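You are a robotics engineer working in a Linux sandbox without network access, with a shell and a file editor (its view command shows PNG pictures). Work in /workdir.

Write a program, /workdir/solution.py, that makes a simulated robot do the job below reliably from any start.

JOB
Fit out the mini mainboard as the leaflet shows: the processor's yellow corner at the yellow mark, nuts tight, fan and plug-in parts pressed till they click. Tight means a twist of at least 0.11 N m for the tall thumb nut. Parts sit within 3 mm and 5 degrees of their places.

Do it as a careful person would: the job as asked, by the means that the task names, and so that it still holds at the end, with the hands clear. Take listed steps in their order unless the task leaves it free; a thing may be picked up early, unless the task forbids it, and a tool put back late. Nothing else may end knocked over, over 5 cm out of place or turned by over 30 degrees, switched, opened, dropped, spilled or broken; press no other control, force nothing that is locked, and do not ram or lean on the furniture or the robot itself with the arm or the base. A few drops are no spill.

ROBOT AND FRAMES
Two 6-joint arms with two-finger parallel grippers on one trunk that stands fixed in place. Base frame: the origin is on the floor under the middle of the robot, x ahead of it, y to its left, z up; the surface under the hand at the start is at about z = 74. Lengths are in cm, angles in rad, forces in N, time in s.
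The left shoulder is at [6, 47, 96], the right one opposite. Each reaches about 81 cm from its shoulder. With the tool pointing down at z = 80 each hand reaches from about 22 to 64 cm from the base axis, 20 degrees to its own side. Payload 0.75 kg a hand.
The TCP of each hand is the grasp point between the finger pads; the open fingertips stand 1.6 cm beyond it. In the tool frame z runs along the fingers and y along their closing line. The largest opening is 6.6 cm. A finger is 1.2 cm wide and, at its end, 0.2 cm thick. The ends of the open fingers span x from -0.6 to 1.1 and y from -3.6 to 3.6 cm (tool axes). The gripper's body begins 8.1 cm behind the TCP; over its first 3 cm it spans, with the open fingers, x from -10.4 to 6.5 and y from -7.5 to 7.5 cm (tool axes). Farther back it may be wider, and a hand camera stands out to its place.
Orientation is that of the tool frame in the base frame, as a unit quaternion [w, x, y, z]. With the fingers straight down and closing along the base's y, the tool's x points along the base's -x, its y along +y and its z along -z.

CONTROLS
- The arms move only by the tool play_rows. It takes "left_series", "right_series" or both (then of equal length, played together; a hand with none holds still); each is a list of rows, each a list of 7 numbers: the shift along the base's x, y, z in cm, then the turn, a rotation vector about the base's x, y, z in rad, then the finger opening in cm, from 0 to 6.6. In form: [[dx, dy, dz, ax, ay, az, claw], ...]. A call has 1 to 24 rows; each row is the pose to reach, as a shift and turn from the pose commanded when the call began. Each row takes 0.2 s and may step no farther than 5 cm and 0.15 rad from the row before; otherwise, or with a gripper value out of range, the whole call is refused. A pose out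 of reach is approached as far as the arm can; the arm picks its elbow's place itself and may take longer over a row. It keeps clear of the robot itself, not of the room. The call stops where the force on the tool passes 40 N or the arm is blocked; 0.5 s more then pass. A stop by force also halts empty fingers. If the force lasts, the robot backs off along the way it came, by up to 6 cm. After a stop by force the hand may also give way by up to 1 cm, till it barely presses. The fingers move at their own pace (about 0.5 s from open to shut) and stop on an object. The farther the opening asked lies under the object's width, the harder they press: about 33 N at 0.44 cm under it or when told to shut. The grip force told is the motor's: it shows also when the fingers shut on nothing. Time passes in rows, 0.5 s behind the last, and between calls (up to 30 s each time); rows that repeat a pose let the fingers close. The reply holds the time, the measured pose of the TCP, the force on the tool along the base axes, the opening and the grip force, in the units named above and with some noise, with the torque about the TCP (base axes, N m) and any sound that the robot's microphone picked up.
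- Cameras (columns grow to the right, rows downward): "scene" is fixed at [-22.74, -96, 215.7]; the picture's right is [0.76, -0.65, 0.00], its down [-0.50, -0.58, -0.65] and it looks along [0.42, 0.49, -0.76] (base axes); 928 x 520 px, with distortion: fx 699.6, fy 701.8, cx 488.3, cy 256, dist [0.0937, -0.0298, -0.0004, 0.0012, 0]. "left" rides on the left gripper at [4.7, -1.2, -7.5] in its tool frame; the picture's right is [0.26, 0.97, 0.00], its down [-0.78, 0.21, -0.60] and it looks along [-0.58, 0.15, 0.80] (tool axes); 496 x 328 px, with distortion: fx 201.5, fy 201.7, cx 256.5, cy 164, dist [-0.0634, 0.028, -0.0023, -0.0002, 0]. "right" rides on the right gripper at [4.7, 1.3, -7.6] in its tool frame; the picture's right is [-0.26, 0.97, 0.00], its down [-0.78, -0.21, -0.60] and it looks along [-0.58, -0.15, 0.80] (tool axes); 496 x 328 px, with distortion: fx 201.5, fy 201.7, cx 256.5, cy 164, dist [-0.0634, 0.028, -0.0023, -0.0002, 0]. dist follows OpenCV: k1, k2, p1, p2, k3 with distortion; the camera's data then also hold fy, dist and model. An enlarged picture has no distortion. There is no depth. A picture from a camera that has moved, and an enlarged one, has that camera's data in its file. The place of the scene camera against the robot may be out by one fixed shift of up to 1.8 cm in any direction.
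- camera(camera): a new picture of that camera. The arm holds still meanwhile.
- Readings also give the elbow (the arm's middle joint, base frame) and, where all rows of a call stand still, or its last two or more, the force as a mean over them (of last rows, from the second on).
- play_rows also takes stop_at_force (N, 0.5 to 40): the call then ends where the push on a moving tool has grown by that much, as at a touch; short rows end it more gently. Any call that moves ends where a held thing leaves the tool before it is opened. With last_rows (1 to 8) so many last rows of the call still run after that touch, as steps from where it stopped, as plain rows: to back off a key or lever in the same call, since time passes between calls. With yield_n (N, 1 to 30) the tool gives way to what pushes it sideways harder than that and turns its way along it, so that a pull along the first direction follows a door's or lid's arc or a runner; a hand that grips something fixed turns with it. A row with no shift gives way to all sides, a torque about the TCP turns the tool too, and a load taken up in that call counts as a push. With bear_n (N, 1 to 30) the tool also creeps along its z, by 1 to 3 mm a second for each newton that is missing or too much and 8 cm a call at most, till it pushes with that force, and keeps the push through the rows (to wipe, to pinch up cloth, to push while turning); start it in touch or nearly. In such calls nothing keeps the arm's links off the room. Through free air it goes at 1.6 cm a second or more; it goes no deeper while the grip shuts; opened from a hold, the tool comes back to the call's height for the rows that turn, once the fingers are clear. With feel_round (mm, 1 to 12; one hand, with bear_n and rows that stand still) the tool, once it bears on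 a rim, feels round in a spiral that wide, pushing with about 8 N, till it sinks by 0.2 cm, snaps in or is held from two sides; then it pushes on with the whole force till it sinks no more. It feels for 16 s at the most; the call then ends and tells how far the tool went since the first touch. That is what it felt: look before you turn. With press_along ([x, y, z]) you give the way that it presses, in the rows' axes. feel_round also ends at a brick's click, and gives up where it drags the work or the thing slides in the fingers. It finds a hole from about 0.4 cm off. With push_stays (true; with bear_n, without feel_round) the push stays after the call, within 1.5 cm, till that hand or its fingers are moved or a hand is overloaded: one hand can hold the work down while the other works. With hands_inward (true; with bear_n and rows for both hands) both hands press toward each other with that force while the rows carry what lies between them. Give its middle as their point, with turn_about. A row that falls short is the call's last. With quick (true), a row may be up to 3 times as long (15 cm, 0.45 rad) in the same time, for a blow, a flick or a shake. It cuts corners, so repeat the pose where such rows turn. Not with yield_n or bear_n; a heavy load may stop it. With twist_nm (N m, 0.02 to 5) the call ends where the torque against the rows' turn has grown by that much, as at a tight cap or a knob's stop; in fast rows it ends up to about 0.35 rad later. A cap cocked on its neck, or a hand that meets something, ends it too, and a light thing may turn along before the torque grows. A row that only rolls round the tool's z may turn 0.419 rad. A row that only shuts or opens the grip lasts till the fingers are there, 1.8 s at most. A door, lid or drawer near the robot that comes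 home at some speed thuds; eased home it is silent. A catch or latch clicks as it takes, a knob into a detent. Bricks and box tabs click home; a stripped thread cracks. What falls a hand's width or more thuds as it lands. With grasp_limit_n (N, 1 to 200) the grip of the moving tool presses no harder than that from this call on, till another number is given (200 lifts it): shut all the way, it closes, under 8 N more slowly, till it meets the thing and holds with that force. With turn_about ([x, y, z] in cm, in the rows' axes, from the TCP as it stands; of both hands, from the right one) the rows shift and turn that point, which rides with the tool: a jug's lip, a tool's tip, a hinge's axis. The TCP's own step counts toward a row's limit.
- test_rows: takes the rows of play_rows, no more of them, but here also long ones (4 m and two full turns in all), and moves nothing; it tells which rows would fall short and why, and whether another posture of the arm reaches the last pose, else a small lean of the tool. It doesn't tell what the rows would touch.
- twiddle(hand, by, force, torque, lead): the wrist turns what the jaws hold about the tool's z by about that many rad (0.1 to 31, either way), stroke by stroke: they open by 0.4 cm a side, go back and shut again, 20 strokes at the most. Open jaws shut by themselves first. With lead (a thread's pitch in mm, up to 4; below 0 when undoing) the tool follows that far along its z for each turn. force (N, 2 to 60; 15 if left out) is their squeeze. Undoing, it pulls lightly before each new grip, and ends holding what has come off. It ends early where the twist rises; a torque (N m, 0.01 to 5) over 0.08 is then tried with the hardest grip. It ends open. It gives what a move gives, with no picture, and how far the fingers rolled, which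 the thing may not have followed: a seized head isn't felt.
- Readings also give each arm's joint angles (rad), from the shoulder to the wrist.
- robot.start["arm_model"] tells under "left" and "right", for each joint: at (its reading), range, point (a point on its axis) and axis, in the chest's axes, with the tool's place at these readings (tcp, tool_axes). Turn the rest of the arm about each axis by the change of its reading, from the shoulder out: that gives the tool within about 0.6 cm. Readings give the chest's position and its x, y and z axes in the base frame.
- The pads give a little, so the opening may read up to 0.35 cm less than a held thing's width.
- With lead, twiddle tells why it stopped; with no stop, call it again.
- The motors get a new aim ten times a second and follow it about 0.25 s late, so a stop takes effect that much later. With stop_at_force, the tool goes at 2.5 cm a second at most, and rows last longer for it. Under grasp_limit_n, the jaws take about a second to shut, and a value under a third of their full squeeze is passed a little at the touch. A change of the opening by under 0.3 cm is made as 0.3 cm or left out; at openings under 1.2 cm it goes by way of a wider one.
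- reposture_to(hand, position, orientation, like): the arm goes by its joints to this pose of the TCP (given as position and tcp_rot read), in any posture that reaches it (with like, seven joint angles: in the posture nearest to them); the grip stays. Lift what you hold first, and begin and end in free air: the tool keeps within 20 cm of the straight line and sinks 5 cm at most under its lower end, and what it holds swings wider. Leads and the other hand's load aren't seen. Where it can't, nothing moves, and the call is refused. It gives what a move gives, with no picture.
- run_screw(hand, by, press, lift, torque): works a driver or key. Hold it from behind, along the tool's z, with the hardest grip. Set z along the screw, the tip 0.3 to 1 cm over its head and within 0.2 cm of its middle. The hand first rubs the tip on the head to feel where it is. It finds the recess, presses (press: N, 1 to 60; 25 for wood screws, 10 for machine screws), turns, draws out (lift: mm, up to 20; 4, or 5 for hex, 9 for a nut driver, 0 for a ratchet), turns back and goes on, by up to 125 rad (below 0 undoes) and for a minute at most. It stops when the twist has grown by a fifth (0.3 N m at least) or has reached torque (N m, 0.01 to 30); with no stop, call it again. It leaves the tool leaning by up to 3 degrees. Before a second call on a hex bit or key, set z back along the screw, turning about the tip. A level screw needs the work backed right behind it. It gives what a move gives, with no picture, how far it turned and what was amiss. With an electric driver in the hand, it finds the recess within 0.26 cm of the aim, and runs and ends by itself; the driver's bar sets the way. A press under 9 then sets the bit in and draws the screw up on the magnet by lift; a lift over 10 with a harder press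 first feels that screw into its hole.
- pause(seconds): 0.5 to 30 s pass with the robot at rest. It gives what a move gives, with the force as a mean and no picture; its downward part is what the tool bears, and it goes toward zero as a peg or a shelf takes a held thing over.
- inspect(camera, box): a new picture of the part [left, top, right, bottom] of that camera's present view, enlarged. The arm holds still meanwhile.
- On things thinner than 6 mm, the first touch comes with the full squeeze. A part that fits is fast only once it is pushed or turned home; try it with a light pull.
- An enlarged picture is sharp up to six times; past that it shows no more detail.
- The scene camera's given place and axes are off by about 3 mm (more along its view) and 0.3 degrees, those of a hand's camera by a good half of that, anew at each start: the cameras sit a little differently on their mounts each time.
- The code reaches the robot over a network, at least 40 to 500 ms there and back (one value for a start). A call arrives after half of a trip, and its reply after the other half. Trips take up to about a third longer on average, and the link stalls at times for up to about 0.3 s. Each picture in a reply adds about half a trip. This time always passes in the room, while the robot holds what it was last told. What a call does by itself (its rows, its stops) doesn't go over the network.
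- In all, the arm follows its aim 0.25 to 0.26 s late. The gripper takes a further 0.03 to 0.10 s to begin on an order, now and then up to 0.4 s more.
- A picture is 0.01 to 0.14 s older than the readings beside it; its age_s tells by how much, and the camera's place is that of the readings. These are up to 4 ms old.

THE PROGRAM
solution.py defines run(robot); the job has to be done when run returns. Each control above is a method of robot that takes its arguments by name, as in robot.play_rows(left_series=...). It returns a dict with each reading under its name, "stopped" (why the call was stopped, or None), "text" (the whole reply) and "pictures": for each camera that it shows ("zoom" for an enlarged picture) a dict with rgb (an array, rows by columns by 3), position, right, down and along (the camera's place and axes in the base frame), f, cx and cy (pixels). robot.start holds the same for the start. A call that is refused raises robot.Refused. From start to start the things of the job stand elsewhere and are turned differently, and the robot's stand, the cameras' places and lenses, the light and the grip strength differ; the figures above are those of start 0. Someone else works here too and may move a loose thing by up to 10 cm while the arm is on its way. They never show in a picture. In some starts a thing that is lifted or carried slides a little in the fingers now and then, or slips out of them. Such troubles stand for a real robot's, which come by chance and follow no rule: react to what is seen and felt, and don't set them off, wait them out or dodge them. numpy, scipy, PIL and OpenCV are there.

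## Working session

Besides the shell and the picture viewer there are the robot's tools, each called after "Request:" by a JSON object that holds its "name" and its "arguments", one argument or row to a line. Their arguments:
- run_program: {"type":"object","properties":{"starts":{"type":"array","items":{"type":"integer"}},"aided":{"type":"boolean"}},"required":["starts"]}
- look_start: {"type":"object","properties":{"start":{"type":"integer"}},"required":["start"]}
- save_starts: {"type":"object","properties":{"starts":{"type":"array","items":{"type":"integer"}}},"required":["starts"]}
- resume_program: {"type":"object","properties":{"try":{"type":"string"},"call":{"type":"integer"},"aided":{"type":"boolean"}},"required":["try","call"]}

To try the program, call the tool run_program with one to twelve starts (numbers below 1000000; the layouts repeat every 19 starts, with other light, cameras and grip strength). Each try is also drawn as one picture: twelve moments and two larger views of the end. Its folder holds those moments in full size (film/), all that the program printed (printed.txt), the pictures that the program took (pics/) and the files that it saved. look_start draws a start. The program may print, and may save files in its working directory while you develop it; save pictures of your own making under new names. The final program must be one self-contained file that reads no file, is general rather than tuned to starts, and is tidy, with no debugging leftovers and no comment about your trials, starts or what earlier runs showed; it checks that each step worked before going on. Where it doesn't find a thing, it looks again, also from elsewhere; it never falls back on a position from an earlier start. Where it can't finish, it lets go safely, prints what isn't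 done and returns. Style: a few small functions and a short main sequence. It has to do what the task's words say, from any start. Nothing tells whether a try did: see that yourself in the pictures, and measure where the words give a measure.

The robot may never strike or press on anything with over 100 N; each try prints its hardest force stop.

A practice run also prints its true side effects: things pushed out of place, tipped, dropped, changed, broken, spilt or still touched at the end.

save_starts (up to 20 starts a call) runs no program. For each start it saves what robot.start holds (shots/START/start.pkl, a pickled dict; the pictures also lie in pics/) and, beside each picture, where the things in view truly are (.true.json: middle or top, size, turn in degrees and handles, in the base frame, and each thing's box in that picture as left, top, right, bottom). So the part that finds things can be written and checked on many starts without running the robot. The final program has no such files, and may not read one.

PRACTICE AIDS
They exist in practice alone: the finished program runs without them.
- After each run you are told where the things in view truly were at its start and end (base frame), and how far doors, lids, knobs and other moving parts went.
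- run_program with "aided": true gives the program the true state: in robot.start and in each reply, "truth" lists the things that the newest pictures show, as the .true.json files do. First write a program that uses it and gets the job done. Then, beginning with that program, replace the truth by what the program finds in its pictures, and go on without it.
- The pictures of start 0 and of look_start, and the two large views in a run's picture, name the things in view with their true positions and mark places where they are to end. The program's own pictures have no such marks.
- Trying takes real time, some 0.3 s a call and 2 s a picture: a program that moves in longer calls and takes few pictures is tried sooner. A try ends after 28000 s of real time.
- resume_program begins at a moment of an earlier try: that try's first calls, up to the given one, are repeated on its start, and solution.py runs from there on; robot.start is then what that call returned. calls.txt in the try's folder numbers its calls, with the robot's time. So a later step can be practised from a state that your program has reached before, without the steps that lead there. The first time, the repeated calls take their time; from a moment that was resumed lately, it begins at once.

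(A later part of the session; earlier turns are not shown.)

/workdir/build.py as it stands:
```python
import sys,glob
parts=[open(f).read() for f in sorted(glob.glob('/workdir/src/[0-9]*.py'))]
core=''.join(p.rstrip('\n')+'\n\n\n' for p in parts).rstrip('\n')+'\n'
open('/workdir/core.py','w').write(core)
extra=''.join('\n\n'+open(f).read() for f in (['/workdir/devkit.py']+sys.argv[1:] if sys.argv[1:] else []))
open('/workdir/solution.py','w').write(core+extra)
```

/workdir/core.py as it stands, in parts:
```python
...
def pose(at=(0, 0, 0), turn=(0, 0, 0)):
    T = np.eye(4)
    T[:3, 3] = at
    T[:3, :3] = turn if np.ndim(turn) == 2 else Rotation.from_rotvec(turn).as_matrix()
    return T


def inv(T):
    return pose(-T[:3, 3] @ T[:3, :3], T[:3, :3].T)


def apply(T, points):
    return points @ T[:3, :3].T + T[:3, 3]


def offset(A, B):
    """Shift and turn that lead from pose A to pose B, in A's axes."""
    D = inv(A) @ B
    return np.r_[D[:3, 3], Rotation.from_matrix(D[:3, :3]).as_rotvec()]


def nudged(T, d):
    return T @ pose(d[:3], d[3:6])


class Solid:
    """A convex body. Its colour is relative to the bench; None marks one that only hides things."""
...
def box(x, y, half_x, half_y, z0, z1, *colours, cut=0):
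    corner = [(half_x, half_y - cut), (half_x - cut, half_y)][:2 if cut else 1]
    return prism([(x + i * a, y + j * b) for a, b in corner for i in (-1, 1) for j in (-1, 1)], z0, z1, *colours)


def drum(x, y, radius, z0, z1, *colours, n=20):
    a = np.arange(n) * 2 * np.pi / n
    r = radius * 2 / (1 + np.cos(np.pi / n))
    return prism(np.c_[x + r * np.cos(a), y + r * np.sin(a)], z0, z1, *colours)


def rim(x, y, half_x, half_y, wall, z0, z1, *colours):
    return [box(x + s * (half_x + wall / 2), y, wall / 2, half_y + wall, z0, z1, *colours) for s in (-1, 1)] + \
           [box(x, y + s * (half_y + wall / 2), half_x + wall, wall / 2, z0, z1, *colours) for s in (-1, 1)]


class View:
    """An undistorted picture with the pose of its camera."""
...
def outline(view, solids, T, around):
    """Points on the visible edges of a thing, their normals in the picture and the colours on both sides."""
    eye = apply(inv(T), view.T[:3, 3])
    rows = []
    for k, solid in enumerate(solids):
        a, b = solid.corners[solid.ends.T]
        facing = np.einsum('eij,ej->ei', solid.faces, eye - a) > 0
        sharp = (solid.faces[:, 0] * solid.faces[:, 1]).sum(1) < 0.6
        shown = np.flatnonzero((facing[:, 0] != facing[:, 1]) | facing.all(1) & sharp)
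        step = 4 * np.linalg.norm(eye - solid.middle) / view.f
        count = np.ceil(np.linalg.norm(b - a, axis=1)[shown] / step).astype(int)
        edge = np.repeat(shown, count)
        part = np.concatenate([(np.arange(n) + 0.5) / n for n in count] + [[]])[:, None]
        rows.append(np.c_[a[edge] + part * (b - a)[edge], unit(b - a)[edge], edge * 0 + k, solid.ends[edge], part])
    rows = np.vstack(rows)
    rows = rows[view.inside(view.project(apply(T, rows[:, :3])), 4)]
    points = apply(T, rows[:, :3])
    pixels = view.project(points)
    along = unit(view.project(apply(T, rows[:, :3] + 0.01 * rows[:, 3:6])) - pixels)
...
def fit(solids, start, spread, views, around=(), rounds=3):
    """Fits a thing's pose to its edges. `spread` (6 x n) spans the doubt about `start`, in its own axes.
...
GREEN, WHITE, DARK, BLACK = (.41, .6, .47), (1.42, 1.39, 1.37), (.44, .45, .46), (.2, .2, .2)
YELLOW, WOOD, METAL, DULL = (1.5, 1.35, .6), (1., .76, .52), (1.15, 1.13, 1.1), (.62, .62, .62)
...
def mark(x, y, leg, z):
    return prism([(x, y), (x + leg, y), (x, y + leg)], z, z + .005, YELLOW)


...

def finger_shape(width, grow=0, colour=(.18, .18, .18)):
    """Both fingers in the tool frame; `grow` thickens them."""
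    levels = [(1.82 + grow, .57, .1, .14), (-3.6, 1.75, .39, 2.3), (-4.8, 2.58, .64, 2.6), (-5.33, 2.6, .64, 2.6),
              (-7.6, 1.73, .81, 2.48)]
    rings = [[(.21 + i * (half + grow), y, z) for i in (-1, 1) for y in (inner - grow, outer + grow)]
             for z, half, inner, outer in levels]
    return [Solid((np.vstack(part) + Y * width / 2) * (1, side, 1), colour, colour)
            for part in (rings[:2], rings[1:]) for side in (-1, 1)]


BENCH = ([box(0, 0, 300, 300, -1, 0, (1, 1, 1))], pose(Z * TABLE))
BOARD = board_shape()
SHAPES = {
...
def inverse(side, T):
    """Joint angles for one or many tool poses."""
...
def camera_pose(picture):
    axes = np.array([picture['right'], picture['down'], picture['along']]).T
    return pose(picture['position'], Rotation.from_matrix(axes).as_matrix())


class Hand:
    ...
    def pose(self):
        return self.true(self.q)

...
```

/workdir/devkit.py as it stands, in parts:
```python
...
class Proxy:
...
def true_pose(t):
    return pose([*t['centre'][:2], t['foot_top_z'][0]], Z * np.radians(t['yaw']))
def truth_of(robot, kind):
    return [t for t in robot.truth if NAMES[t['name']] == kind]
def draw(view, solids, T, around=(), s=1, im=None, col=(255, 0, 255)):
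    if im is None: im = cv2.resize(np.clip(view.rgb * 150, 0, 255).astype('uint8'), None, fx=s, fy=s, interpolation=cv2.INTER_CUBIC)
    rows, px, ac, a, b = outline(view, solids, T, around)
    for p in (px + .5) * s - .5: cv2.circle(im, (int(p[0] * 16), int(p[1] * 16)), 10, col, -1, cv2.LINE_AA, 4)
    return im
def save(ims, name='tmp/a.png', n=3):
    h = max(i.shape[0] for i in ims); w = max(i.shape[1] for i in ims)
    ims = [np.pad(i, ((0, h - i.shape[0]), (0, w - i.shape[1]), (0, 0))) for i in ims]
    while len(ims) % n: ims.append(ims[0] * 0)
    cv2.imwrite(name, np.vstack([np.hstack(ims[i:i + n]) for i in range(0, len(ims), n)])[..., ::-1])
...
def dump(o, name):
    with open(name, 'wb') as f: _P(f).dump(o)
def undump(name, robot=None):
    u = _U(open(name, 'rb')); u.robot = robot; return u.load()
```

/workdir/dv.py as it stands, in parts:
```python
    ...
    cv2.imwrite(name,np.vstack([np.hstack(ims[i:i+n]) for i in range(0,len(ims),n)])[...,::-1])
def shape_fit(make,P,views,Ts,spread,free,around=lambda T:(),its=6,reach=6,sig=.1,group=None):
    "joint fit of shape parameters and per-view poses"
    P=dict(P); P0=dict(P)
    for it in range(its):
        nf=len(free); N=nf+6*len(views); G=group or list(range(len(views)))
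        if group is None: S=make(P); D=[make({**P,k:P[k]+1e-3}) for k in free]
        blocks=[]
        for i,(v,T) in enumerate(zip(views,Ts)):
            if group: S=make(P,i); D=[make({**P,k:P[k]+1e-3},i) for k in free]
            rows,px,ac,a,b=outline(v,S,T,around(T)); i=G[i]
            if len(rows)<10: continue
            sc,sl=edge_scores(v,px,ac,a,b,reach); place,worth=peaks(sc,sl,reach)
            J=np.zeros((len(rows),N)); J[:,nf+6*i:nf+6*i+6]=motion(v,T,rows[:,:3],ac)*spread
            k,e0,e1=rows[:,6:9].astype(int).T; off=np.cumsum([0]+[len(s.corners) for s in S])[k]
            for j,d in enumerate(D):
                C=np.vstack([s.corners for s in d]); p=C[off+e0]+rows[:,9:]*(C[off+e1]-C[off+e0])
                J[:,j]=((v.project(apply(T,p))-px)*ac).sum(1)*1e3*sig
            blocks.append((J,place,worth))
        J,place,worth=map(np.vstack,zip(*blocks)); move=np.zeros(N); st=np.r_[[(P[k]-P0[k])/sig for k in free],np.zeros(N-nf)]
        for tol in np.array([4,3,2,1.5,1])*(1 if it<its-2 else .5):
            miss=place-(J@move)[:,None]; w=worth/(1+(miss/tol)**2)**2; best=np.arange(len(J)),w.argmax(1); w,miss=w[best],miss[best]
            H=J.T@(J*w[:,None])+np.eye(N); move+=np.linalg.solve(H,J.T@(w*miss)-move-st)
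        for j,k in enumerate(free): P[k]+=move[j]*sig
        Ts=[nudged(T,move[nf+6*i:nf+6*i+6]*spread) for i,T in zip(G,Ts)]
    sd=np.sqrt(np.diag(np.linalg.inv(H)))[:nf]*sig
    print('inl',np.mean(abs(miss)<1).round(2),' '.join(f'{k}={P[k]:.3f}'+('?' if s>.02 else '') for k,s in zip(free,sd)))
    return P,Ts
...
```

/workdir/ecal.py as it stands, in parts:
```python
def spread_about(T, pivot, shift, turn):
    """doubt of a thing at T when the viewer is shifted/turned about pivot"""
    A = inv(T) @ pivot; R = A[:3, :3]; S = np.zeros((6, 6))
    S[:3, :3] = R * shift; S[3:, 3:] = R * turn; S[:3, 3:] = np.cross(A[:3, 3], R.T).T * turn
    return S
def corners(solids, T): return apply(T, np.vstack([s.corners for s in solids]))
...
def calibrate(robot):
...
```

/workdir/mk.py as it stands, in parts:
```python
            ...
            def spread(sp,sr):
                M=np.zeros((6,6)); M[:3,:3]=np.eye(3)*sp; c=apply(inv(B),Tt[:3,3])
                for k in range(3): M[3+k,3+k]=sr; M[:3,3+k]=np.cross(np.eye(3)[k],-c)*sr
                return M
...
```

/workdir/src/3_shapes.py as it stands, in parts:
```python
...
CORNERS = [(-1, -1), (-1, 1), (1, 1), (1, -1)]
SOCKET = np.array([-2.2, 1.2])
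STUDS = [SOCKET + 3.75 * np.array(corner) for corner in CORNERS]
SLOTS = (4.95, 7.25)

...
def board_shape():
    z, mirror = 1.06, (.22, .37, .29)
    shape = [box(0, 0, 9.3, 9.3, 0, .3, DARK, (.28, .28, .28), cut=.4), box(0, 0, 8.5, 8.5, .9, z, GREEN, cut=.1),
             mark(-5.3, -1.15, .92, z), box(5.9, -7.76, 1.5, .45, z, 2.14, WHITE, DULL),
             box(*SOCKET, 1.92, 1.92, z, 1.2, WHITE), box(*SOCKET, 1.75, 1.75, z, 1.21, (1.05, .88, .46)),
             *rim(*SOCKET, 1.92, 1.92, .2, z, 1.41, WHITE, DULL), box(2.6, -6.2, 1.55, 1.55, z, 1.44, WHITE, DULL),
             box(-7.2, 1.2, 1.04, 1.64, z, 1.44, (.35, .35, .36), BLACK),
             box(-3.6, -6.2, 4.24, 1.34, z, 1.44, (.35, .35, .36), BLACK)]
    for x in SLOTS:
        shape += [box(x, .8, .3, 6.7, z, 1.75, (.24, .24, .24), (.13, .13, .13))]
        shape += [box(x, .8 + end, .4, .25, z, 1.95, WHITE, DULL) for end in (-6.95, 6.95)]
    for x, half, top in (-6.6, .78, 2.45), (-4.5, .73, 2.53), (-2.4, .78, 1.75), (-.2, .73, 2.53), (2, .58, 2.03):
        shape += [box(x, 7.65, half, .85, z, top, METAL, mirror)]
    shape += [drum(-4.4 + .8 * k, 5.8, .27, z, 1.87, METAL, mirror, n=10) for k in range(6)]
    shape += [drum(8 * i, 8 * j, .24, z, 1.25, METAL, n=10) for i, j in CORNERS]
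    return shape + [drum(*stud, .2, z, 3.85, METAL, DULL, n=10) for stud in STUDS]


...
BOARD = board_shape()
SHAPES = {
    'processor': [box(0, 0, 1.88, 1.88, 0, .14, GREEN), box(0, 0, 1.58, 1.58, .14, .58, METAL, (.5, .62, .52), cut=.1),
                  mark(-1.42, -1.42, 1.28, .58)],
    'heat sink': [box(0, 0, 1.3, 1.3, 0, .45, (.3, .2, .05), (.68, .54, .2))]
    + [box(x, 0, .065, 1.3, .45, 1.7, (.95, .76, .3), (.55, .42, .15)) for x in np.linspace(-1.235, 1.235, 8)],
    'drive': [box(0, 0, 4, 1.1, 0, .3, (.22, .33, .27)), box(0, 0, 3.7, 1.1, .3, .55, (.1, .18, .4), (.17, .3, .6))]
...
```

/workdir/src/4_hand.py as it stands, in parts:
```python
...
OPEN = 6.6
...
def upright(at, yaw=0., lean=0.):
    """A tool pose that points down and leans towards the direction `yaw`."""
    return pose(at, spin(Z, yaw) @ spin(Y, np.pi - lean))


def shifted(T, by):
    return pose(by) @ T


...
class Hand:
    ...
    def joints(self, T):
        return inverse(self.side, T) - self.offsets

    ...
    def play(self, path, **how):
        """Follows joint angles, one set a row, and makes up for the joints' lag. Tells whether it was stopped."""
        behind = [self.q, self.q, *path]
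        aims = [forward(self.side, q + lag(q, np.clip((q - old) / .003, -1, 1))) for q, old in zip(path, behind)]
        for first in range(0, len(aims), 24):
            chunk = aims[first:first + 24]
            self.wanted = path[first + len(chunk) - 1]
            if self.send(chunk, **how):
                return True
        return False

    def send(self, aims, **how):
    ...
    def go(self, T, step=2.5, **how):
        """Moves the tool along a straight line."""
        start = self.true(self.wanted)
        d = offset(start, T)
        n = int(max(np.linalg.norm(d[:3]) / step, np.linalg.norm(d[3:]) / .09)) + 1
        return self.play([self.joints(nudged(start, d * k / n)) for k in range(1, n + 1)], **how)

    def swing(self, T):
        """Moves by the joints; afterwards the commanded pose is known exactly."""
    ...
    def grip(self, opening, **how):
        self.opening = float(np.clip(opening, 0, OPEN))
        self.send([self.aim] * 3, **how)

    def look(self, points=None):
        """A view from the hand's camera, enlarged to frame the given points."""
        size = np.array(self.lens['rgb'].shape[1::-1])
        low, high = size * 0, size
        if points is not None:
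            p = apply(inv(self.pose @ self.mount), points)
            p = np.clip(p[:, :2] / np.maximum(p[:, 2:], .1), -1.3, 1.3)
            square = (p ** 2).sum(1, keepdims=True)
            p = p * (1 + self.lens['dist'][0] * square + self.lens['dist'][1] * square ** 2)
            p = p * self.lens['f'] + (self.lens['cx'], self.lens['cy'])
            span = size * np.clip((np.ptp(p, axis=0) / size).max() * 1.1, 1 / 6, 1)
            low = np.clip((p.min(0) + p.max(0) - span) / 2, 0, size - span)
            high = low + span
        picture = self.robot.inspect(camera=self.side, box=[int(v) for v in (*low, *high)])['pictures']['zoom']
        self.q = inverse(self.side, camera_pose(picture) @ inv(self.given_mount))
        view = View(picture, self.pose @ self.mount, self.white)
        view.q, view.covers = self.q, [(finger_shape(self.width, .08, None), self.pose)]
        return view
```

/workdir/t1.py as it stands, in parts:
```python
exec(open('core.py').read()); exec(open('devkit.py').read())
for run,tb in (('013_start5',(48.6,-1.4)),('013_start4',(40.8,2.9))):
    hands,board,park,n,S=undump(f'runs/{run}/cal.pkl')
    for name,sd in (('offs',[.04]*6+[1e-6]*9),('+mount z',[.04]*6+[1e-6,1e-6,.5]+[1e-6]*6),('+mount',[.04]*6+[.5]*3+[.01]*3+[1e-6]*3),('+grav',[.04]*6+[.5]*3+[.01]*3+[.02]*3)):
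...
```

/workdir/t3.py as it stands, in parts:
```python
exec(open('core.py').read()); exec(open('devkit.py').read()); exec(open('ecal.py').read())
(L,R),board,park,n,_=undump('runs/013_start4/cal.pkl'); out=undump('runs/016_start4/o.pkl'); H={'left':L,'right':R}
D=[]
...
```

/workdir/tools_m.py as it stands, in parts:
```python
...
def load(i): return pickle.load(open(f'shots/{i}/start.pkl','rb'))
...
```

View /workdir/tmp/a.png

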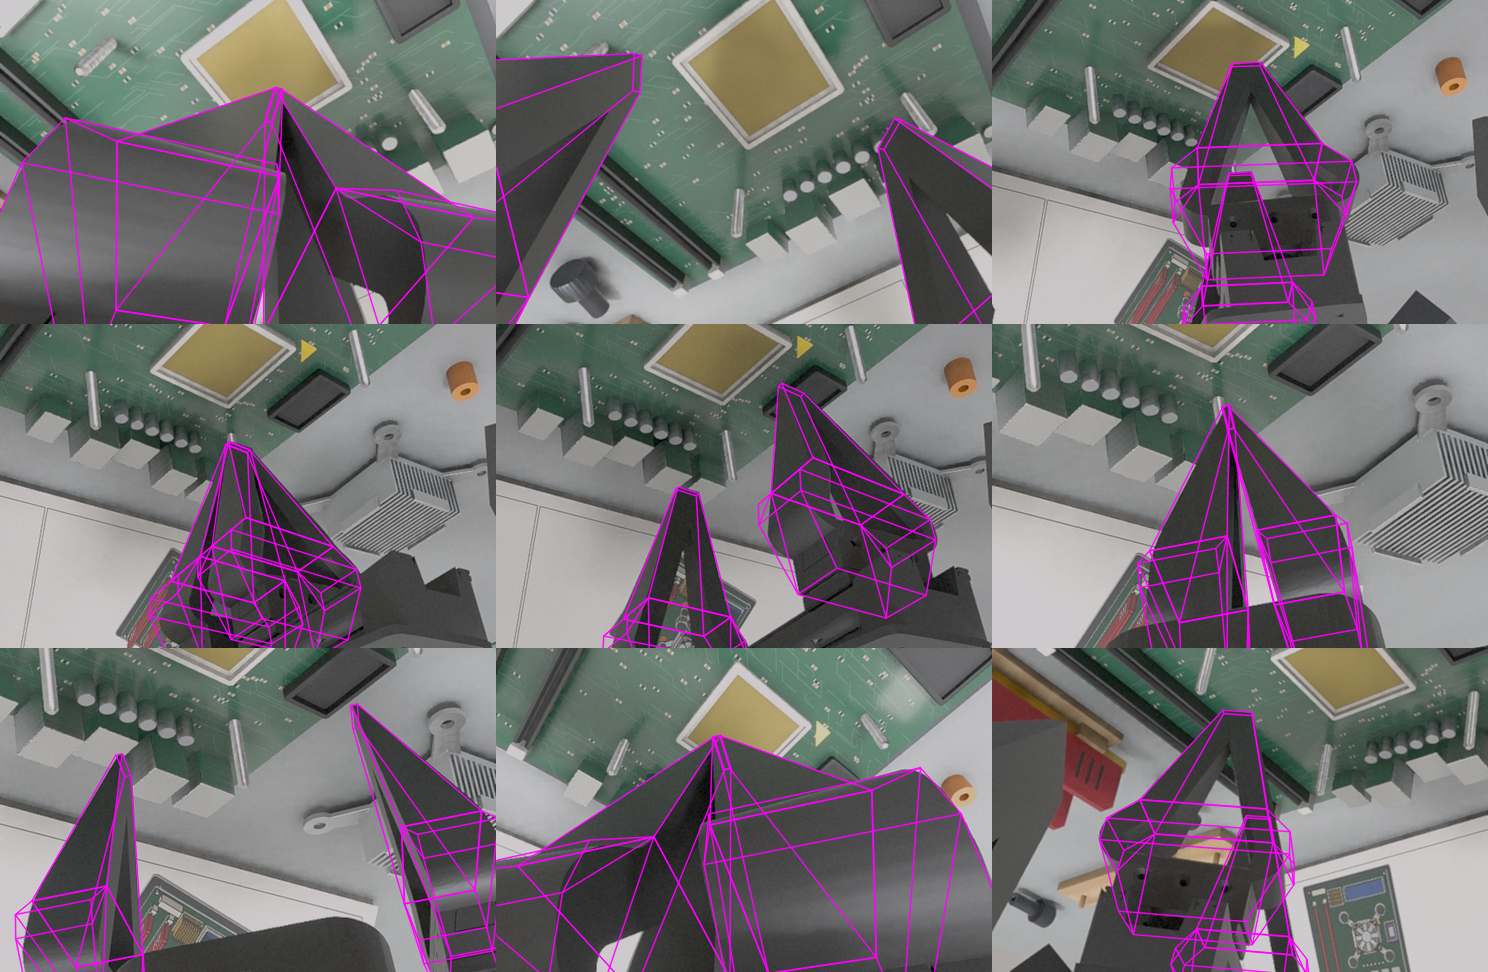

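```bash
cd /workdir && python3 - <<'EOF'
s=open('src/3_shapes.py').read()
a=s.index('def finger_shape'); b=s.index('BENCH =')
s=s[:a]+'''def finger_shape(width, grow=0, colour=(.18, .18, .18)):
    """Both fingers in the tool frame; `grow` thickens them."""
    levels = [(1.44 + grow, .5, 0, .18), (-3.7, 1.9, .48, 2.45), (-4.5, 2.7, .72, 2.64), (-5.25, 2.75, .72, 2.64),
              (-7.4, 1.8, .95, 2.6)]
    rings = [[(i * (half + grow), y + width / 2, z) for i in (-1, 1) for y in (inner - grow, outer + grow)]
             for z, half, inner, outer in levels]
    return [Solid(apply(FINGERS, np.vstack(part) * (1, side, 1)), shade, shade)
            for part, shade in ((rings[:2], colour), (rings[1:], None)) for side in (-1, 1)]


FINGERS = pose((.27, 0, .2), Y * .063)
'''+s[b:]
open('src/3_shapes.py','w').write(s)
EOF
python3 build.py && cat > t5.py <<'EOF'
exec(open('core.py').read()); exec(open('devkit.py').read()); exec(open('ecal.py').read())
src=open('dv.py').read(); exec(src[src.index('def shape_fit'):])
import json,glob
V=[];Ts=[]
for run in ('013_start5','013_start4'):
    hands,board,park,n,S=undump(f'runs/{run}/cal.pkl')
    for f in sorted(glob.glob(f'runs/{run}/pics/*zoom.png')):
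        p=json.load(open(f[:-3]+'json')); p['rgb']=cv2.imread(f)[...,::-1]
        for h,q,seen in S:
            if abs(inverse(h.side,camera_pose(p)@inv(h.given_mount))-q).max()<1e-3:
                v=View(p,h.mount,h.white); v.covers=[(finger_shape(6.6,.3,None),np.eye(4))]; V.append(v); Ts.append(seen)
print(len(V))
mirror=(.22,.37,.29); DK=(.35,.35,.36)
PB=dict(pl=9.3,plz=.3,pcb=8.5,z0=.9,z=1.06,cx=-2.2,cy=1.2,ch=1.92,cw=.2,cz=1.41,cf=1.2,gh=1.75,rx=-7.2,ry=1.2,rhx=1.04,rhy=1.64,rz=1.44,dx=-3.6,dy=-6.2,dhx=4.24,dhy=1.34,dz=1.44,hx=2.6,hy=-6.2,hh=1.35,hw=.2,hz=1.44,hf=1.1,
 s1=4.95,s2=7.25,sy=.8,sl=6.7,sw=.3,sz=1.75,ew=.4,el=.5,ez=1.95,kx=5.9,ky=-7.76,khx=1.5,khy=.45,kz=2.14,st=3.75,sx=-2.2,sy2=1.2,sr=.2,stz=3.85,tx=-5.3,ty=-1.15,tl=.92,
 capx=-4.4,capd=.8,capy=5.8,capr=.27,capz=1.87,py0=6.8,py1=8.5,p0=-6.6,p1=-4.5,p2=-2.4,p3=-.2,p4=2.,h0=2.45,h1=2.53,h2=1.75,h3=2.53,h4=2.03,w0=.78,w1=.73,w2=.78,w3=.73,w4=.58,sc=8.,scr=.24,scz=1.25)
def bm(P):
    g=type('P',(),P); z=g.z
    S=[box(0,0,g.pl,g.pl,0,g.plz,DARK,(.28,.28,.28),cut=.4),box(0,0,g.pcb,g.pcb,g.z0,z,GREEN,cut=.1)]
    S+=rim(g.cx,g.cy,g.ch,g.ch,g.cw,z,g.cz,WHITE,DULL)+[box(g.cx,g.cy,g.ch,g.ch,z,g.cf,WHITE),box(g.cx,g.cy,g.gh,g.gh,z,g.cf+.01,(1.05,.88,.46))]
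    S+=[box(g.rx,g.ry,g.rhx,g.rhy,z,g.rz,DK,BLACK),box(g.dx,g.dy,g.dhx,g.dhy,z,g.dz,DK,BLACK),*rim(g.hx,g.hy,g.hh,g.hh,g.hw,z,g.hz,WHITE,DULL),box(g.hx,g.hy,g.hh,g.hh,z,g.hf+.05,WHITE)]
    for x in (g.s1,g.s2):
        S+=[box(x,g.sy,g.sw,g.sl,z,g.sz,(.24,)*3,(.13,)*3)]+[box(x,g.sy+s*(g.sl+g.el/2),g.ew,g.el/2,z,g.ez,WHITE,DULL) for s in (-1,1)]
    S+=[box(g.kx,g.ky,g.khx,g.khy,z,g.kz,WHITE,DULL),mark(g.tx,g.ty,g.tl,z)]
    S+=[drum(g.sx+i*g.st,g.sy2+j*g.st,g.sr,z,g.stz,METAL,DULL,n=12) for i in (-1,1) for j in (-1,1)]
    S+=[drum(g.capx+k*g.capd,g.capy,g.capr,z,g.capz,METAL,mirror,n=12) for k in range(6)]
    S+=[box(P[f'p{k}'],(g.py0+g.py1)/2,P[f'w{k}'],(g.py1-g.py0)/2,z,P[f'h{k}'],METAL,mirror) for k in range(5)]
    S+=[drum(i*g.sc,j*g.sc,g.scr,z,g.scz,METAL,n=12) for i in (-1,1) for j in (-1,1)]
    return S
P,Ts=shape_fit(bm,PB,V,Ts,np.array([.1,.1,.1,.005,.005,.005]),[k for k in PB if k not in ('st','z','cx','cy')],lambda T:[(BENCH[0],T)],reach=4,its=4)
dump((P,V,Ts),'tmp/board2.pkl')
save([draw(V[i],bm(P),Ts[i],[(BENCH[0],Ts[i])],3)[200:900,400:1140] for i in (5,13)],n=2)
EOF
time python3 t5.py
```

```text
32
inl 0.87 pl=9.316 plz=0.250 pcb=8.501 z0=1.046? ch=2.094 cw=0.067 cz=1.475 cf=1.183 gh=1.738 rx=-7.201 ry=1.185 rhx=1.043 rhy=1.625 rz=1.436? dx=-3.605 dy=-6.199 dhx=4.258 dhy=1.351 dz=1.421? hx=2.606 hy=-6.217 hh=1.505 hw=-0.007 hz=1.585 hf=1.100? s1=5.000 s2=7.305 sy=0.825 sl=6.780 sw=0.264 sz=1.653 ew=0.325 el=0.457 ez=2.069? kx=5.914 ky=-7.774 khx=1.493 khy=0.442 kz=2.194? sx=-2.189 sy2=1.203 sr=0.154 stz=3.592 tx=-5.318 ty=-1.171 tl=0.982 capx=-4.350? capd=0.806? capy=5.617? capr=0.475? capz=1.774? py0=6.771? py1=8.671? p0=-6.662? p1=-4.508? p2=-2.401? p3=-0.186? p4=1.995? h0=2.622? h1=2.662? h2=1.864? h3=2.622? h4=2.044? w0=0.817? w1=0.639? w2=0.716?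 w3=0.619? w4=0.488? sc=8.024 scr=0.198 scz=1.329?
real	0m7.493s
user	0m8.420s
sys	0m0.291s
```

View /workdir/tmp/a.png

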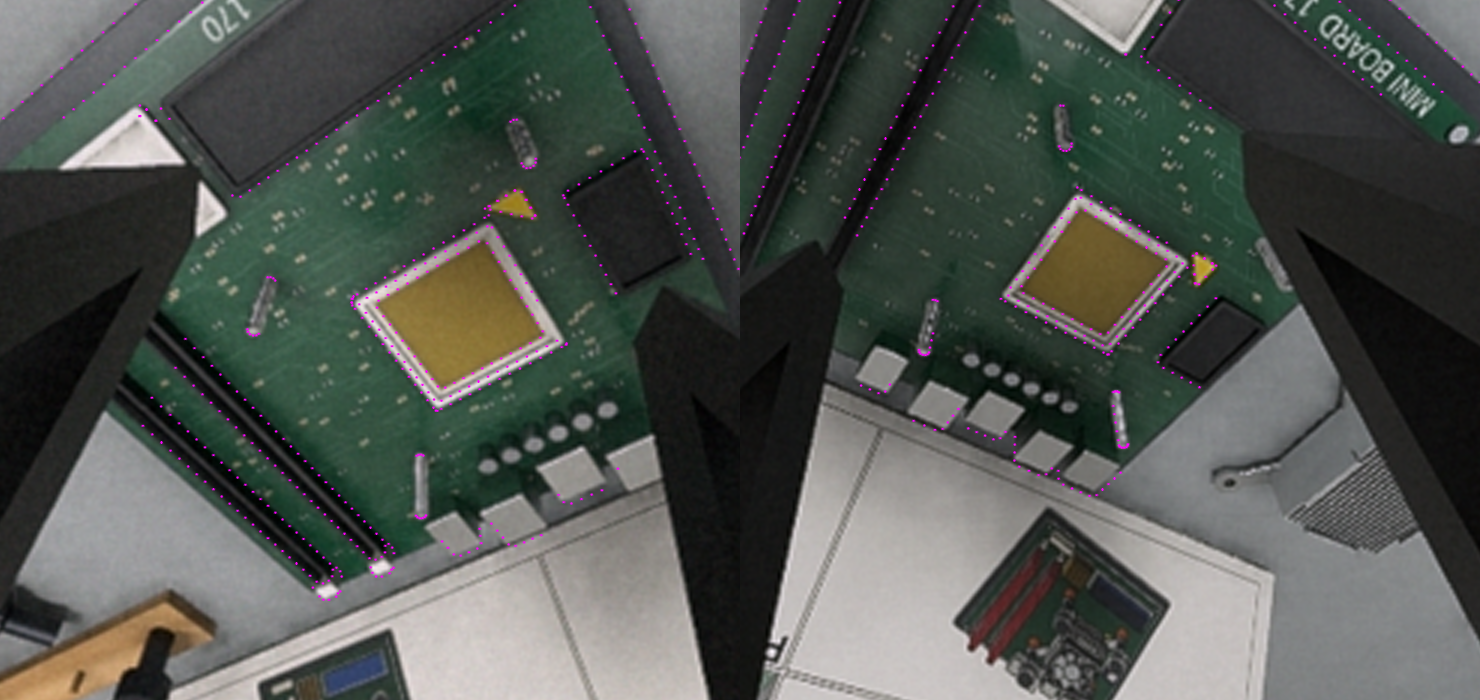

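```bash
cd /workdir && sed -i 's/SLOTS = (4.95, 7.25)/SLOTS = (5., 7.3)/; s/box(x, .8, .3, 6.7, z, 1.75/box(x, .8, .28, 6.75, z, 1.7/; s/box(x, .8 + end, .4, .25, z, 1.95, WHITE, DULL) for end in (-6.95, 6.95)/box(x, .8 + end, .36, .24, z, 2., WHITE, DULL) for end in (-7, 7)/' src/3_shapes.py && python3 - <<'EOF'
s=open('/workdir/src/4_hand.py').read()
s=s.replace("""        d = offset(start, T)
        n = int(max(np.linalg.norm(d[:3]) / step, np.linalg.norm(d[3:]) / .09)) + 1
""","""        d = offset(start, T)
        n = int(max(np.linalg.norm(d[:3]) / step, np.linalg.norm(d[3:]) / .09)) + 1
""")
s=s.replace("""        for first in range(0, len(aims), 24):
            chunk = aims[first:first + 24]
            self.wanted = path[first + len(chunk) - 1]
            if self.send(chunk, **how):
                return True
        return False
""","""        rows = []
        for old, new in zip([self.aim, *aims], aims):
            d = offset(old, new)
            n = int(max(np.linalg.norm(d[:3]) / 4.8, np.linalg.norm(d[3:]) / .145)) + 1
            rows += [nudged(old, d * k / n) for k in range(1, n + 1)]
        self.wanted = path[-1]
        return any(self.send(rows[first:first + 24], **how) for first in range(0, len(rows), 24))
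""")
s=s.replace("(finger_shape(self.width, .08, None), self.pose)","(finger_shape(self.width, .06, None), self.pose)")
open('/workdir/src/4_hand.py','w').write(s)
EOF
cat > ekit.py <<'EOF'
IMS = []
def settle(h, T, tol=.08, tries=5, back=.8):
    bias = np.zeros(3)
    for k in range(tries):
        h.go(shifted(T, bias), .5); e = h.pose[:3, 3] - T[:3, 3]
        if np.abs(e).max() < tol or k == tries - 1: break
        bias = bias - e * .5; h.go(shifted(T, bias + Z * back))
    return e, k
def grasp(yaw, lean, low, top):
    """tool pose in the part's frame"""
    F = upright((0, 0, 0), yaw, lean); tip = low + .5 * abs(np.sin(lean))
    at = np.r_[F[:2, 2] / np.cos(lean) * (top - tip) / 2, tip]
    return shifted(F, at - F[:3, 2] * 1.44) @ inv(FINGERS)
def reachable(h, T):
    q = h.joints(T); return q[1] < 1.15 and q[2] > .35 and abs(q[3]) < 2.5 and .2 < q[4] < 2.1 and abs(q[5]) < 2.95
def choose(h, poses, yaws, low, top, leans=(0, .15, .3, .45, .6)):
    best = None
    for lean in leans:
        for sg in (1, -1):
            for yaw in yaws:
                G = grasp(yaw, lean * sg, low, top)
                if all(reachable(h, P @ G) and reachable(h, shifted(P @ G, Z * 5)) for P in poses):
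                    c = lean + .02 * sum(abs(h.joints(P @ G)[5]) for P in poses)
                    if best is None or c < best[0]: best = c, G, yaw, lean * sg
    print('grasp', best[2:]); return best[1]
def sight(h, shape, T, spread, around=(), rounds=4, frame=None, covers=(), show=True):
    v = h.look(corners(shape, T) if frame is None else frame); v.covers += covers
    if callable(spread): spread = spread()
    T2, sh, doubt = fit(shape, T, spread, [v], around, rounds)
    if show: IMS.append(draw(v, shape, T2, around))
    return T2, sh
def hide(shape, grow=1.04): return [Solid(s.middle + (s.corners - s.middle) * grow) for s in shape]
def pick(h, kind, P, G, opening, limit=200):
    S = SHAPES[kind]; h.opening = opening
    h.swing(shifted(P @ G, Z * 9)); h.grip(min(opening + 2, OPEN)); h.go(shifted(P @ G, Z * 3))
    P2, sh = sight(h, S, P, np.array([.4, .4, .05, .003, .003, .03]), [BENCH], 5); print('seen', round(sh, 2), offset(P, P2) * [1, 1, 1, 57, 57, 57])
    if kind in ('spacer', 'nut'): P2 = pose(P2[:3, 3], P[:3, :3])
    h.grip(opening); h.go(shifted(P2 @ G, Z * 1.5), 1); print('settle', settle(h, P2 @ G))
    h.grip(0, grasp_limit_n=limit); held = inv(h.pose) @ P2; print('width', h.width, h.reply[h.side + '_grasp_force'])
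    h.go(shifted(P2 @ G, Z * 6), 1.5)
    return measure(h, kind, held, [BENCH])
def measure(h, kind, held, around, spread=(.12, .1, .1, .02, .04, .02)):
    S = SHAPES[kind]; v = h.look(corners(S, h.pose @ held)); P = h.pose @ held
    A = pose((0, 0, 1), np.eye(3)); R = inv(held)[:3, :3]; M = np.zeros((6, 6)); M[:3, :3] = R; M[3:, 3:] = R
    M[:3, 3:] = np.cross(apply(inv(held), Z * 1.2), R.T).T
    P2, sh, _ = fit(S, P, M * spread, [v], around, 4); IMS.append(draw(v, S, P2, around))
    new = inv(h.pose) @ P2; print('held', round(sh, 2), 'moved', (new[:3, 3] - held[:3, 3]), Rotation.from_matrix(new[:3, :3] @ held[:3, :3].T).as_rotvec() * 57)
    return new
def board_near(h, board, spot, held=(), placed=()):
    frame = apply(board, spot + np.array([[i * 4.5, j * 4.5, 0] for i, j in CORNERS]))
    B, sh = sight(h, BOARD, board, lambda: spread_about(board, h.pose, .15, .006), [(BENCH[0], board), *placed], 4, frame, list(held))
    print('board', round(sh, 2), apply(inv(board) @ B, spot) - spot, offset(board, B)[3:] * 57); return B
def where(h, held, goal): return offset(goal, h.pose @ held) * [10, 10, 10, 57, 57, 57]
EOF
cat > e3.py <<'EOF'
def run(robot):
    robot = Proxy(robot)
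    hands, board, park, sightings = calibrate(robot); L, R = hands
    dump((hands, board, park, robot.n, sightings), 'cal.pkl'); print('call', robot.n)
    P = true_pose(truth_of(robot, 'processor')[0]); seat = pose((*SOCKET, 1.2))
    G = choose(L, [P, board @ seat], np.arange(4) * np.pi / 2, .22, .58)
    held = pick(L, 'processor', P, G, 4.4)
    L.go(shifted(L.pose, Z * 4)); L.swing(shifted(board @ seat @ inv(held), Z * 8)); L.go(shifted(board @ seat @ inv(held), Z * 2), 1)
    board = board_near(L, board, seat[:3, 3], [(hide(SHAPES['processor']), L.pose @ held)])
    held = measure(L, 'processor', held, [(BOARD, board), BENCH])
    dump((hands, board, park, robot.n, held), 'hover.pkl'); print('call', robot.n)
    goal = board @ seat; rng = np.random.default_rng(0)
    for k in range(12):
        T = shifted(goal @ inv(held), np.r_[rng.normal(size=2) * .03, 0])
        L.go(shifted(T, Z * 2)); L.go(shifted(T, Z * .8), .5); a = where(L, held, goal)
        st = L.go(shifted(T, -Z * .4), .3, stop_at_force=4); print(k, st, a[:3], where(L, held, goal), L.force)
        L.send([shifted(L.aim, -Z * .5)] * 2); print('      pushed', where(L, held, goal), L.force, extra(L.reply)[70:])
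        L.go(shifted(L.pose, Z * 1.5))
    held = measure(L, 'processor', held, [(BOARD, board), BENCH])
    save(IMS, 'o.png')
EOF
python3 build.py ecal.py ekit.py e3.py
```

```text
(no output)
```

Request:
{"name": "run_program", "arguments": {
  "starts": [4],
  "aided": true
}}

```text
start 4: the program ran to its end; ended at 157 s after 132 calls; force stops 0; side effects: pc cpu is still touched; picture: runs/017_start4/film.png
truly, at the start (base frame, cm): green mainboard middle [40.8, 2.9, 76.0], turned -92.0 degrees; processor middle [30.9, 19.0, 75.7], turned -93.0 degrees; low cooler middle [46.3, 20.5, 75.5], turned -86.0 degrees; orange spacer middle [46.1, 35.7, 74.6], turned -87.0 degrees; orange spacer middle [36.5, 41.0, 74.6], turned -29.0 degrees; orange spacer middle [60.6, 30.0, 74.6], turned 125.0 degrees; orange spacer middle [38.3, 16.4, 74.6], turned -101.0 degrees; tall thumb nut middle [46.2, -10.0, 75.0], turned -21.0 degrees; tall thumb nut middle [49.3, -15.5, 75.3], turned 130.0 degrees; tall thumb nut middle [68.8, -22.3, 75.0], turned -33.0 degrees; tall thumb nut middle [50.5, -32.6, 75.0], turned 174.0 degrees; red memory module middle [35.7, -9.8, 76.2], turned -92.0 degrees; red memory module middle [35.6, -14.0, 76.2], turned -92.0 degrees; small fan middle [37.3, 34.9, 74.6], turned -148.0 degrees; blue drive middle [33.8, -25.6, 74.6], turned -75.0 degrees; gold heat sink middle [28.1, -21.5, 74.8], turned -44.0 degrees
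truly, at the end (base frame, cm): green mainboard middle [40.8, 2.9, 76.0], turned -92.0 degrees; processor middle [43.6, 3.1, 80.6], turned -93.0 degrees; low cooler middle [46.3, 20.5, 75.5], turned -86.0 degrees; orange spacer middle [46.1, 35.7, 74.6], turned -87.0 degrees; orange spacer middle [36.5, 41.0, 74.6], turned -29.0 degrees; orange spacer middle [60.6, 30.0, 74.6], turned 125.0 degrees; orange spacer middle [38.3, 16.4, 74.6], turned -101.0 degrees; tall thumb nut middle [46.2, -10.0, 75.0], turned -21.0 degrees; tall thumb nut middle [49.3, -15.5, 75.3], turned 130.0 degrees; tall thumb nut middle [68.8, -22.3, 75.0], turned -33.0 degrees; tall thumb nut middle [50.5, -32.6, 75.0], turned 174.0 degrees; red memory module middle [35.7, -9.8, 76.2], turned -92.0 degrees; red memory module middle [35.6, -14.0, 76.2], turned -92.0 degrees; small fan middle [37.3, 34.9, 74.6], turned -148.0 degrees; blue drive middle [33.8, -25.6, 74.6], turned -75.0 degrees; gold heat sink middle [28.1, -21.5, 74.8], turned -44.0 degrees
 0.89 0.92 right white [184. 192. 186.] fingers 0.97 [ 0.1   0.05  0.1  -0.25  0.11 -0.04]
0.88 0.87 0.92 0.89 0.85 0.83 0.89 0.91 
board [40.56  2.84 74.  ] [array([-0.8 , -0.  ,  0.44,  1.56, -0.45, -2.05]), array([ 0.98,  0.35,  0.28, -2.95,  0.13,  2.16])]
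[0.6  0.63 0.37 3.79 2.81 1.65] mm mrad
call 50
grasp (np.float64(1.5707963267948966), 0)
seen 0.65 [-0.05 -0.27 -0.09 -0.22  0.05  0.18]
settle (array([-0.03, -0.02, -0.02]), 3)
width 3.08 33.1
held 0.73 moved [-0.08  0.04  0.1 ] [-0.02 -1.21  0.  ]
board 0.78 [-0.05 -0.02 -0.03] [ 0.35 -0.06 -0.07]
held 0.87 moved [ 0.02  0.01 -0.03] [-0.07  0.16 -0.05]
call 71
0 True [-2.56 -0.53  4.62] [ 1.76  2.23  3.26  0.49 -0.65  0.15] [ 0.8 -2.4  1.8]
      pushed [ 2.97  3.35  3.44  0.82 -1.    0.25] [-1.3  2.3  2.2] 
1 False [ 3.    3.22 20.8 ] [ 4.39  4.27  9.8   0.94 -1.44  0.03] [-0.2 -0.2  0.8]
      pushed [ 4.39  4.13  6.41  0.93 -1.45  0.02] [ 0.2 -1.6  1.2] 
2 True [ 2.8   3.56 21.9 ] [ 1.78  2.33 14.63  0.38 -0.75  0.07] [ 1.6 -1.2 -0.4]
      pushed [ 2.96  3.15 14.72  0.72 -0.98  0.06] [0.2 0.3 1.3] 
3 False [ 2.03  3.4  20.92] [ 5.61  5.8  10.99  1.17 -1.56  0.15] [ 0.1 -1.   0.6]
      pushed [ 6.05  5.89  7.29  1.27 -1.68  0.13] [ 1.5 -1.6  0.3] 
4 False [ 5.18  5.34 22.98] [ 3.73  3.96 10.02  0.83 -0.98 -0.18] [-1.8  1.8 -0.8]
      pushed [ 4.79  4.76  5.91  0.94 -1.21 -0.2 ] [-0.6  0.4  0.7] 
5 True [ 3.05  3.68 21.51] [ 2.03  2.26  7.74  0.37 -0.63 -0.17] [-0.3 -0.5 -0.4]
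      pushed [ 2.66  3.14  7.64  0.6  -0.75 -0.18] [-3.1  3.2  0.7] 
6 False [ 4.99  4.35 21.88] [ 3.58  3.06  8.92  0.6  -1.09 -0.07] [-3.3  2.4  0.6]
      pushed [ 3.92  3.13  4.02  0.7  -1.22 -0.09] [-0.8  2.1  1.5] 
7 False [ 4.51  4.4  21.99] [ 4.29  4.44 10.41  1.16 -1.44 -0.09] [-1.5  1.1  0.4]
      pushed [ 4.25  4.15  5.02  1.04 -1.33 -0.21] [-1.1  1.3  1.1] 
8 True [ 2.84  4.82 22.09] [ 2.38  3.93 18.01  0.94 -1.09 -0.06] [ 0.7 -0.3  0.4]
      pushed [ 3.68  5.12 18.09  1.17 -1.44 -0.07] [ 1.  -1.5  0.1] 
9 False [ 5.08  6.41 23.07] [ 4.23  5.34  9.41  1.16 -1.33 -0.2 ] [-2.1  2.5  1.2]
      pushed [ 4.49  6.02  5.9   1.27 -1.56 -0.22] [-1.   0.2  1.4] 
10 True [ 3.72  5.19 21.38] [ 2.63  5.33 18.1   1.28 -1.32 -0.3 ] [-0.5  0.4 -1. ]
      pushed [ 4.13  6.76 18.08  1.62 -1.67 -0.2 ] [-0.2 -0.2  0.4] 
11 True [ 7.37  8.19 24.06] [ 7.81  6.78 18.05  1.84 -2.47 -0.22] [ 1.8 -1.9 -0.6]
      pushed [ 8.34  7.33 18.05  1.95 -2.58 -0.22] [-0.2 -0.8 -0.1] 
held 0.76 moved [ 0.02 -0.01 -0.04] [-0.57  0.58 -0.24]
```

```bash
cd /workdir && cat > e4.py <<'EOF'
def run(robot):
    robot = Proxy(robot, 71)
    (L, R), board, park, n, held = undump('/workdir/runs/017_start4/hover.pkl', robot); seat = pose((*SOCKET, 1.2))
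    goal = board @ seat; rng = np.random.default_rng(0); T = goal @ inv(held)
    f = lambda: f'{where(L, held, goal)[:3]} {np.round((L.q - L.wanted) * 1000).astype(int)}'
    for k in range(14):
        L.go(shifted(T, Z * 2)); L.go(shifted(T, Z * .7), .5); a = f()
        L.go(shifted(T, -Z * .3), .4); print(k, a, f(), L.force)
    L.go(shifted(T, Z * 2))
    for k in range(4):
        L.swing(shifted(T, Z * 3)); U = shifted(T, np.r_[.15 * np.cos(k * 1.7), .15 * np.sin(k * 1.7), 0]); L.go(shifted(U, Z * .3), .5); a = f(); t0 = L.reply['time']
        L.send([L.aim] * 2, bear_n=8, feel_round=3); print('feel', a, f(), L.force, round(L.reply['time'] - t0), extra(L.reply)[55:])
        L.send([shifted(L.aim, Z * 2)])
    held = measure(L, 'processor', held, [(BOARD, board), BENCH])
EOF
python3 build.py ecal.py ekit.py e4.py
```

```text
(no output)
```

Request:
{"name": "resume_program", "arguments": {
  "try": "017_start4",
  "call": 71
}}

```text
start 4: the program ran to its end; ended at 220 s after 60 calls; force stops 0; side effects: pc cpu is still touched; picture: runs/018_start4/film.png
truly, at the start (base frame, cm): green mainboard middle [40.8, 2.9, 76.0], turned -92.0 degrees; processor middle [30.9, 19.0, 75.7], turned -93.0 degrees; low cooler middle [46.3, 20.5, 75.5], turned -86.0 degrees; orange spacer middle [46.1, 35.7, 74.6], turned -87.0 degrees; orange spacer middle [36.5, 41.0, 74.6], turned -29.0 degrees; orange spacer middle [60.6, 30.0, 74.6], turned 125.0 degrees; orange spacer middle [38.3, 16.4, 74.6], turned -101.0 degrees; tall thumb nut middle [46.2, -10.0, 75.0], turned -21.0 degrees; tall thumb nut middle [49.3, -15.5, 75.3], turned 130.0 degrees; tall thumb nut middle [68.8, -22.3, 75.0], turned -33.0 degrees; tall thumb nut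 middle [50.5, -32.6, 75.0], turned 174.0 degrees; red memory module middle [35.7, -9.8, 76.2], turned -92.0 degrees; red memory module middle [35.6, -14.0, 76.2], turned -92.0 degrees; small fan middle [37.3, 34.9, 74.6], turned -148.0 degrees; blue drive middle [33.8, -25.6, 74.6], turned -75.0 degrees; gold heat sink middle [28.1, -21.5, 74.8], turned -44.0 degrees
truly, at the end (base frame, cm): green mainboard middle [40.7, 4.0, 76.0], turned -92.0 degrees; processor middle [42.4, 5.5, 76.1], turned -92.0 degrees; low cooler middle [46.3, 20.5, 75.5], turned -86.0 degrees; orange spacer middle [46.1, 35.7, 74.6], turned -87.0 degrees; orange spacer middle [36.5, 41.0, 74.6], turned -29.0 degrees; orange spacer middle [60.6, 30.0, 74.6], turned 125.0 degrees; orange spacer middle [38.3, 16.4, 74.6], turned -101.0 degrees; tall thumb nut middle [46.2, -10.0, 75.0], turned -21.0 degrees; tall thumb nut middle [49.3, -15.5, 75.3], turned 130.0 degrees; tall thumb nut middle [68.8, -22.3, 75.0], turned -33.0 degrees; tall thumb nut middle [50.5, -32.6, 75.0], turned 174.0 degrees; red memory module middle [35.7, -9.8, 76.2], turned -92.0 degrees; red memory module middle [35.6, -14.0, 76.2], turned -92.0 degrees; small fan middle [37.3, 34.9, 74.6], turned -148.0 degrees; blue drive middle [33.8, -25.6, 74.6], turned -75.0 degrees; gold heat sink middle [28.1, -21.5, 74.8], turned -44.0 degrees
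0 [-2.61 -0.59  4.52] [ 2  5 -1  0  7  5] [0.2  0.83 1.89] [ 0 -9  1  3  4 -4] [-3.2  3.2  7.2]
1 [ 0.1  -0.18  6.89] [ 0 -1  3  0 -3  2] [0.39 0.27 1.69] [ 0 -8 -2 -1  8  0] [-1.7  2.9  6.4]
2 [-0.39 -0.6   6.59] [ 0 -3  8  0 -6  0] [0.43 0.19 1.59] [  0 -10   3   0   3   1] [-2.2  2.8  8.1]
3 [-0.06  0.38  7.68] [ 0 -5  8  2 -8  0] [0.5  0.46 1.5 ] [  0  -3 -11   1  17   1] [-2.3  2.7 11.9]
4 [-2.02 -1.84  3.72] [ 0  8 -4 -1 12  2] [0.37 0.67 1.89] [ 1 -7 -4 -1  9  4] [-2.7  3.   5.5]
5 [-0.93 -1.93  6.01] [-1  2 -1 -1  9  0] [0.15 0.4  1.5 ] [-1 -8 -1  3  8  2] [-3.9  4.5  8.2]
6 [0.07 0.2  6.9 ] [-1 -1  3  5 -4 -1] [0.48 0.13 1.29] [ 0 -6 -4 -2 10  3] [-2.9  5.   7.1]
7 [-0.16 -0.05  7.78] [ 0 -5  8  0 -7  1] [0.35 0.07 1.3 ] [-1 -6 -3  1  9  2] [-4.2  3.6  8.3]
8 [-1.24 -0.45  6.89] [ 1 -3  7  0 -2  2] [0.09 0.15 1.29] [ 0 -8  0 -1  6  2] [-3.6  2.8  7.1]
9 [0.29 0.47 6.98] [ 0  0  1  1 -3  0] [ 0.29 -0.05  0.79] [ 0 -7  0 -1  5  1] [-2.8  3.7  6.3]
10 [-1.01  0.21  6.49] [ 1 -4  9  1 -8  3] [0.29 0.25 0.49] [ 0 -6 -1 -1  6  0] [-0.6  0.9  6. ]
11 [-0.85 -0.62  7.49] [ 1 -7 13 -2 -8  2] [0.33 0.08 0.59] [ 0 -9  4  0  0  1] [-0.4  0.7  8.4]
12 [0.47 0.06 7.87] [ 0 -5  6 -2 -7  3] [0.31 0.24 0.7 ] [ 0 -3 -8  1 14 -1] [-2.3  3.5  6. ]
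13 [-1.23 -0.47  7.8 ] [ 0 -7 11  3 -5  1] [0.03 0.26 0.59] [ 0 -9  5  0  0  2] [-1.3  1.3  6.2]
feel [0.56 1.43 2.68] [-1  0  2  1 -4  1] [-0.05  6.18  2.06] [ 13 -28  61 -20 -86  61] [-1.32 -0.42  8.75] 18  -2.269] | the left tool went since the first touch: [0.36, 0.22, -0.04]
feel [-1.34 -0.64  3.2 ] [ 0  1 -3 -2  5  0] [-2.12 -1.28  1.98] [  4  -5  14 -12 -12  26] [-0.69  0.32  8.69] 17 -2.269] | the left tool went since the first touch: [-0.1, 0.12, -0.09]
feel [-0.16 -2.02  2.3 ] [ 1 -1  4 -4 -2  0] [ 1.02 -1.18  1.8 ] [-1  2  0  1 -5  8] [ 1.09 -0.22  8.77] 18 -2.094] | the left tool went since the first touch: [0.07, -0.11, 0.0]
feel [ 0.41 -0.17  2.6 ] [ 0 -1  2 -1  2  1] [2.96 3.84 2.14] [  3   5  -7  -1 -10   4] [-0.47  0.5   8.72] 17 -2.269] | the left tool went since the first touch: [0.22, -0.12, 0.0]
held 0.69 moved [ 0.04 -0.01 -0.13] [-0.18  0.1  -0.18]
```

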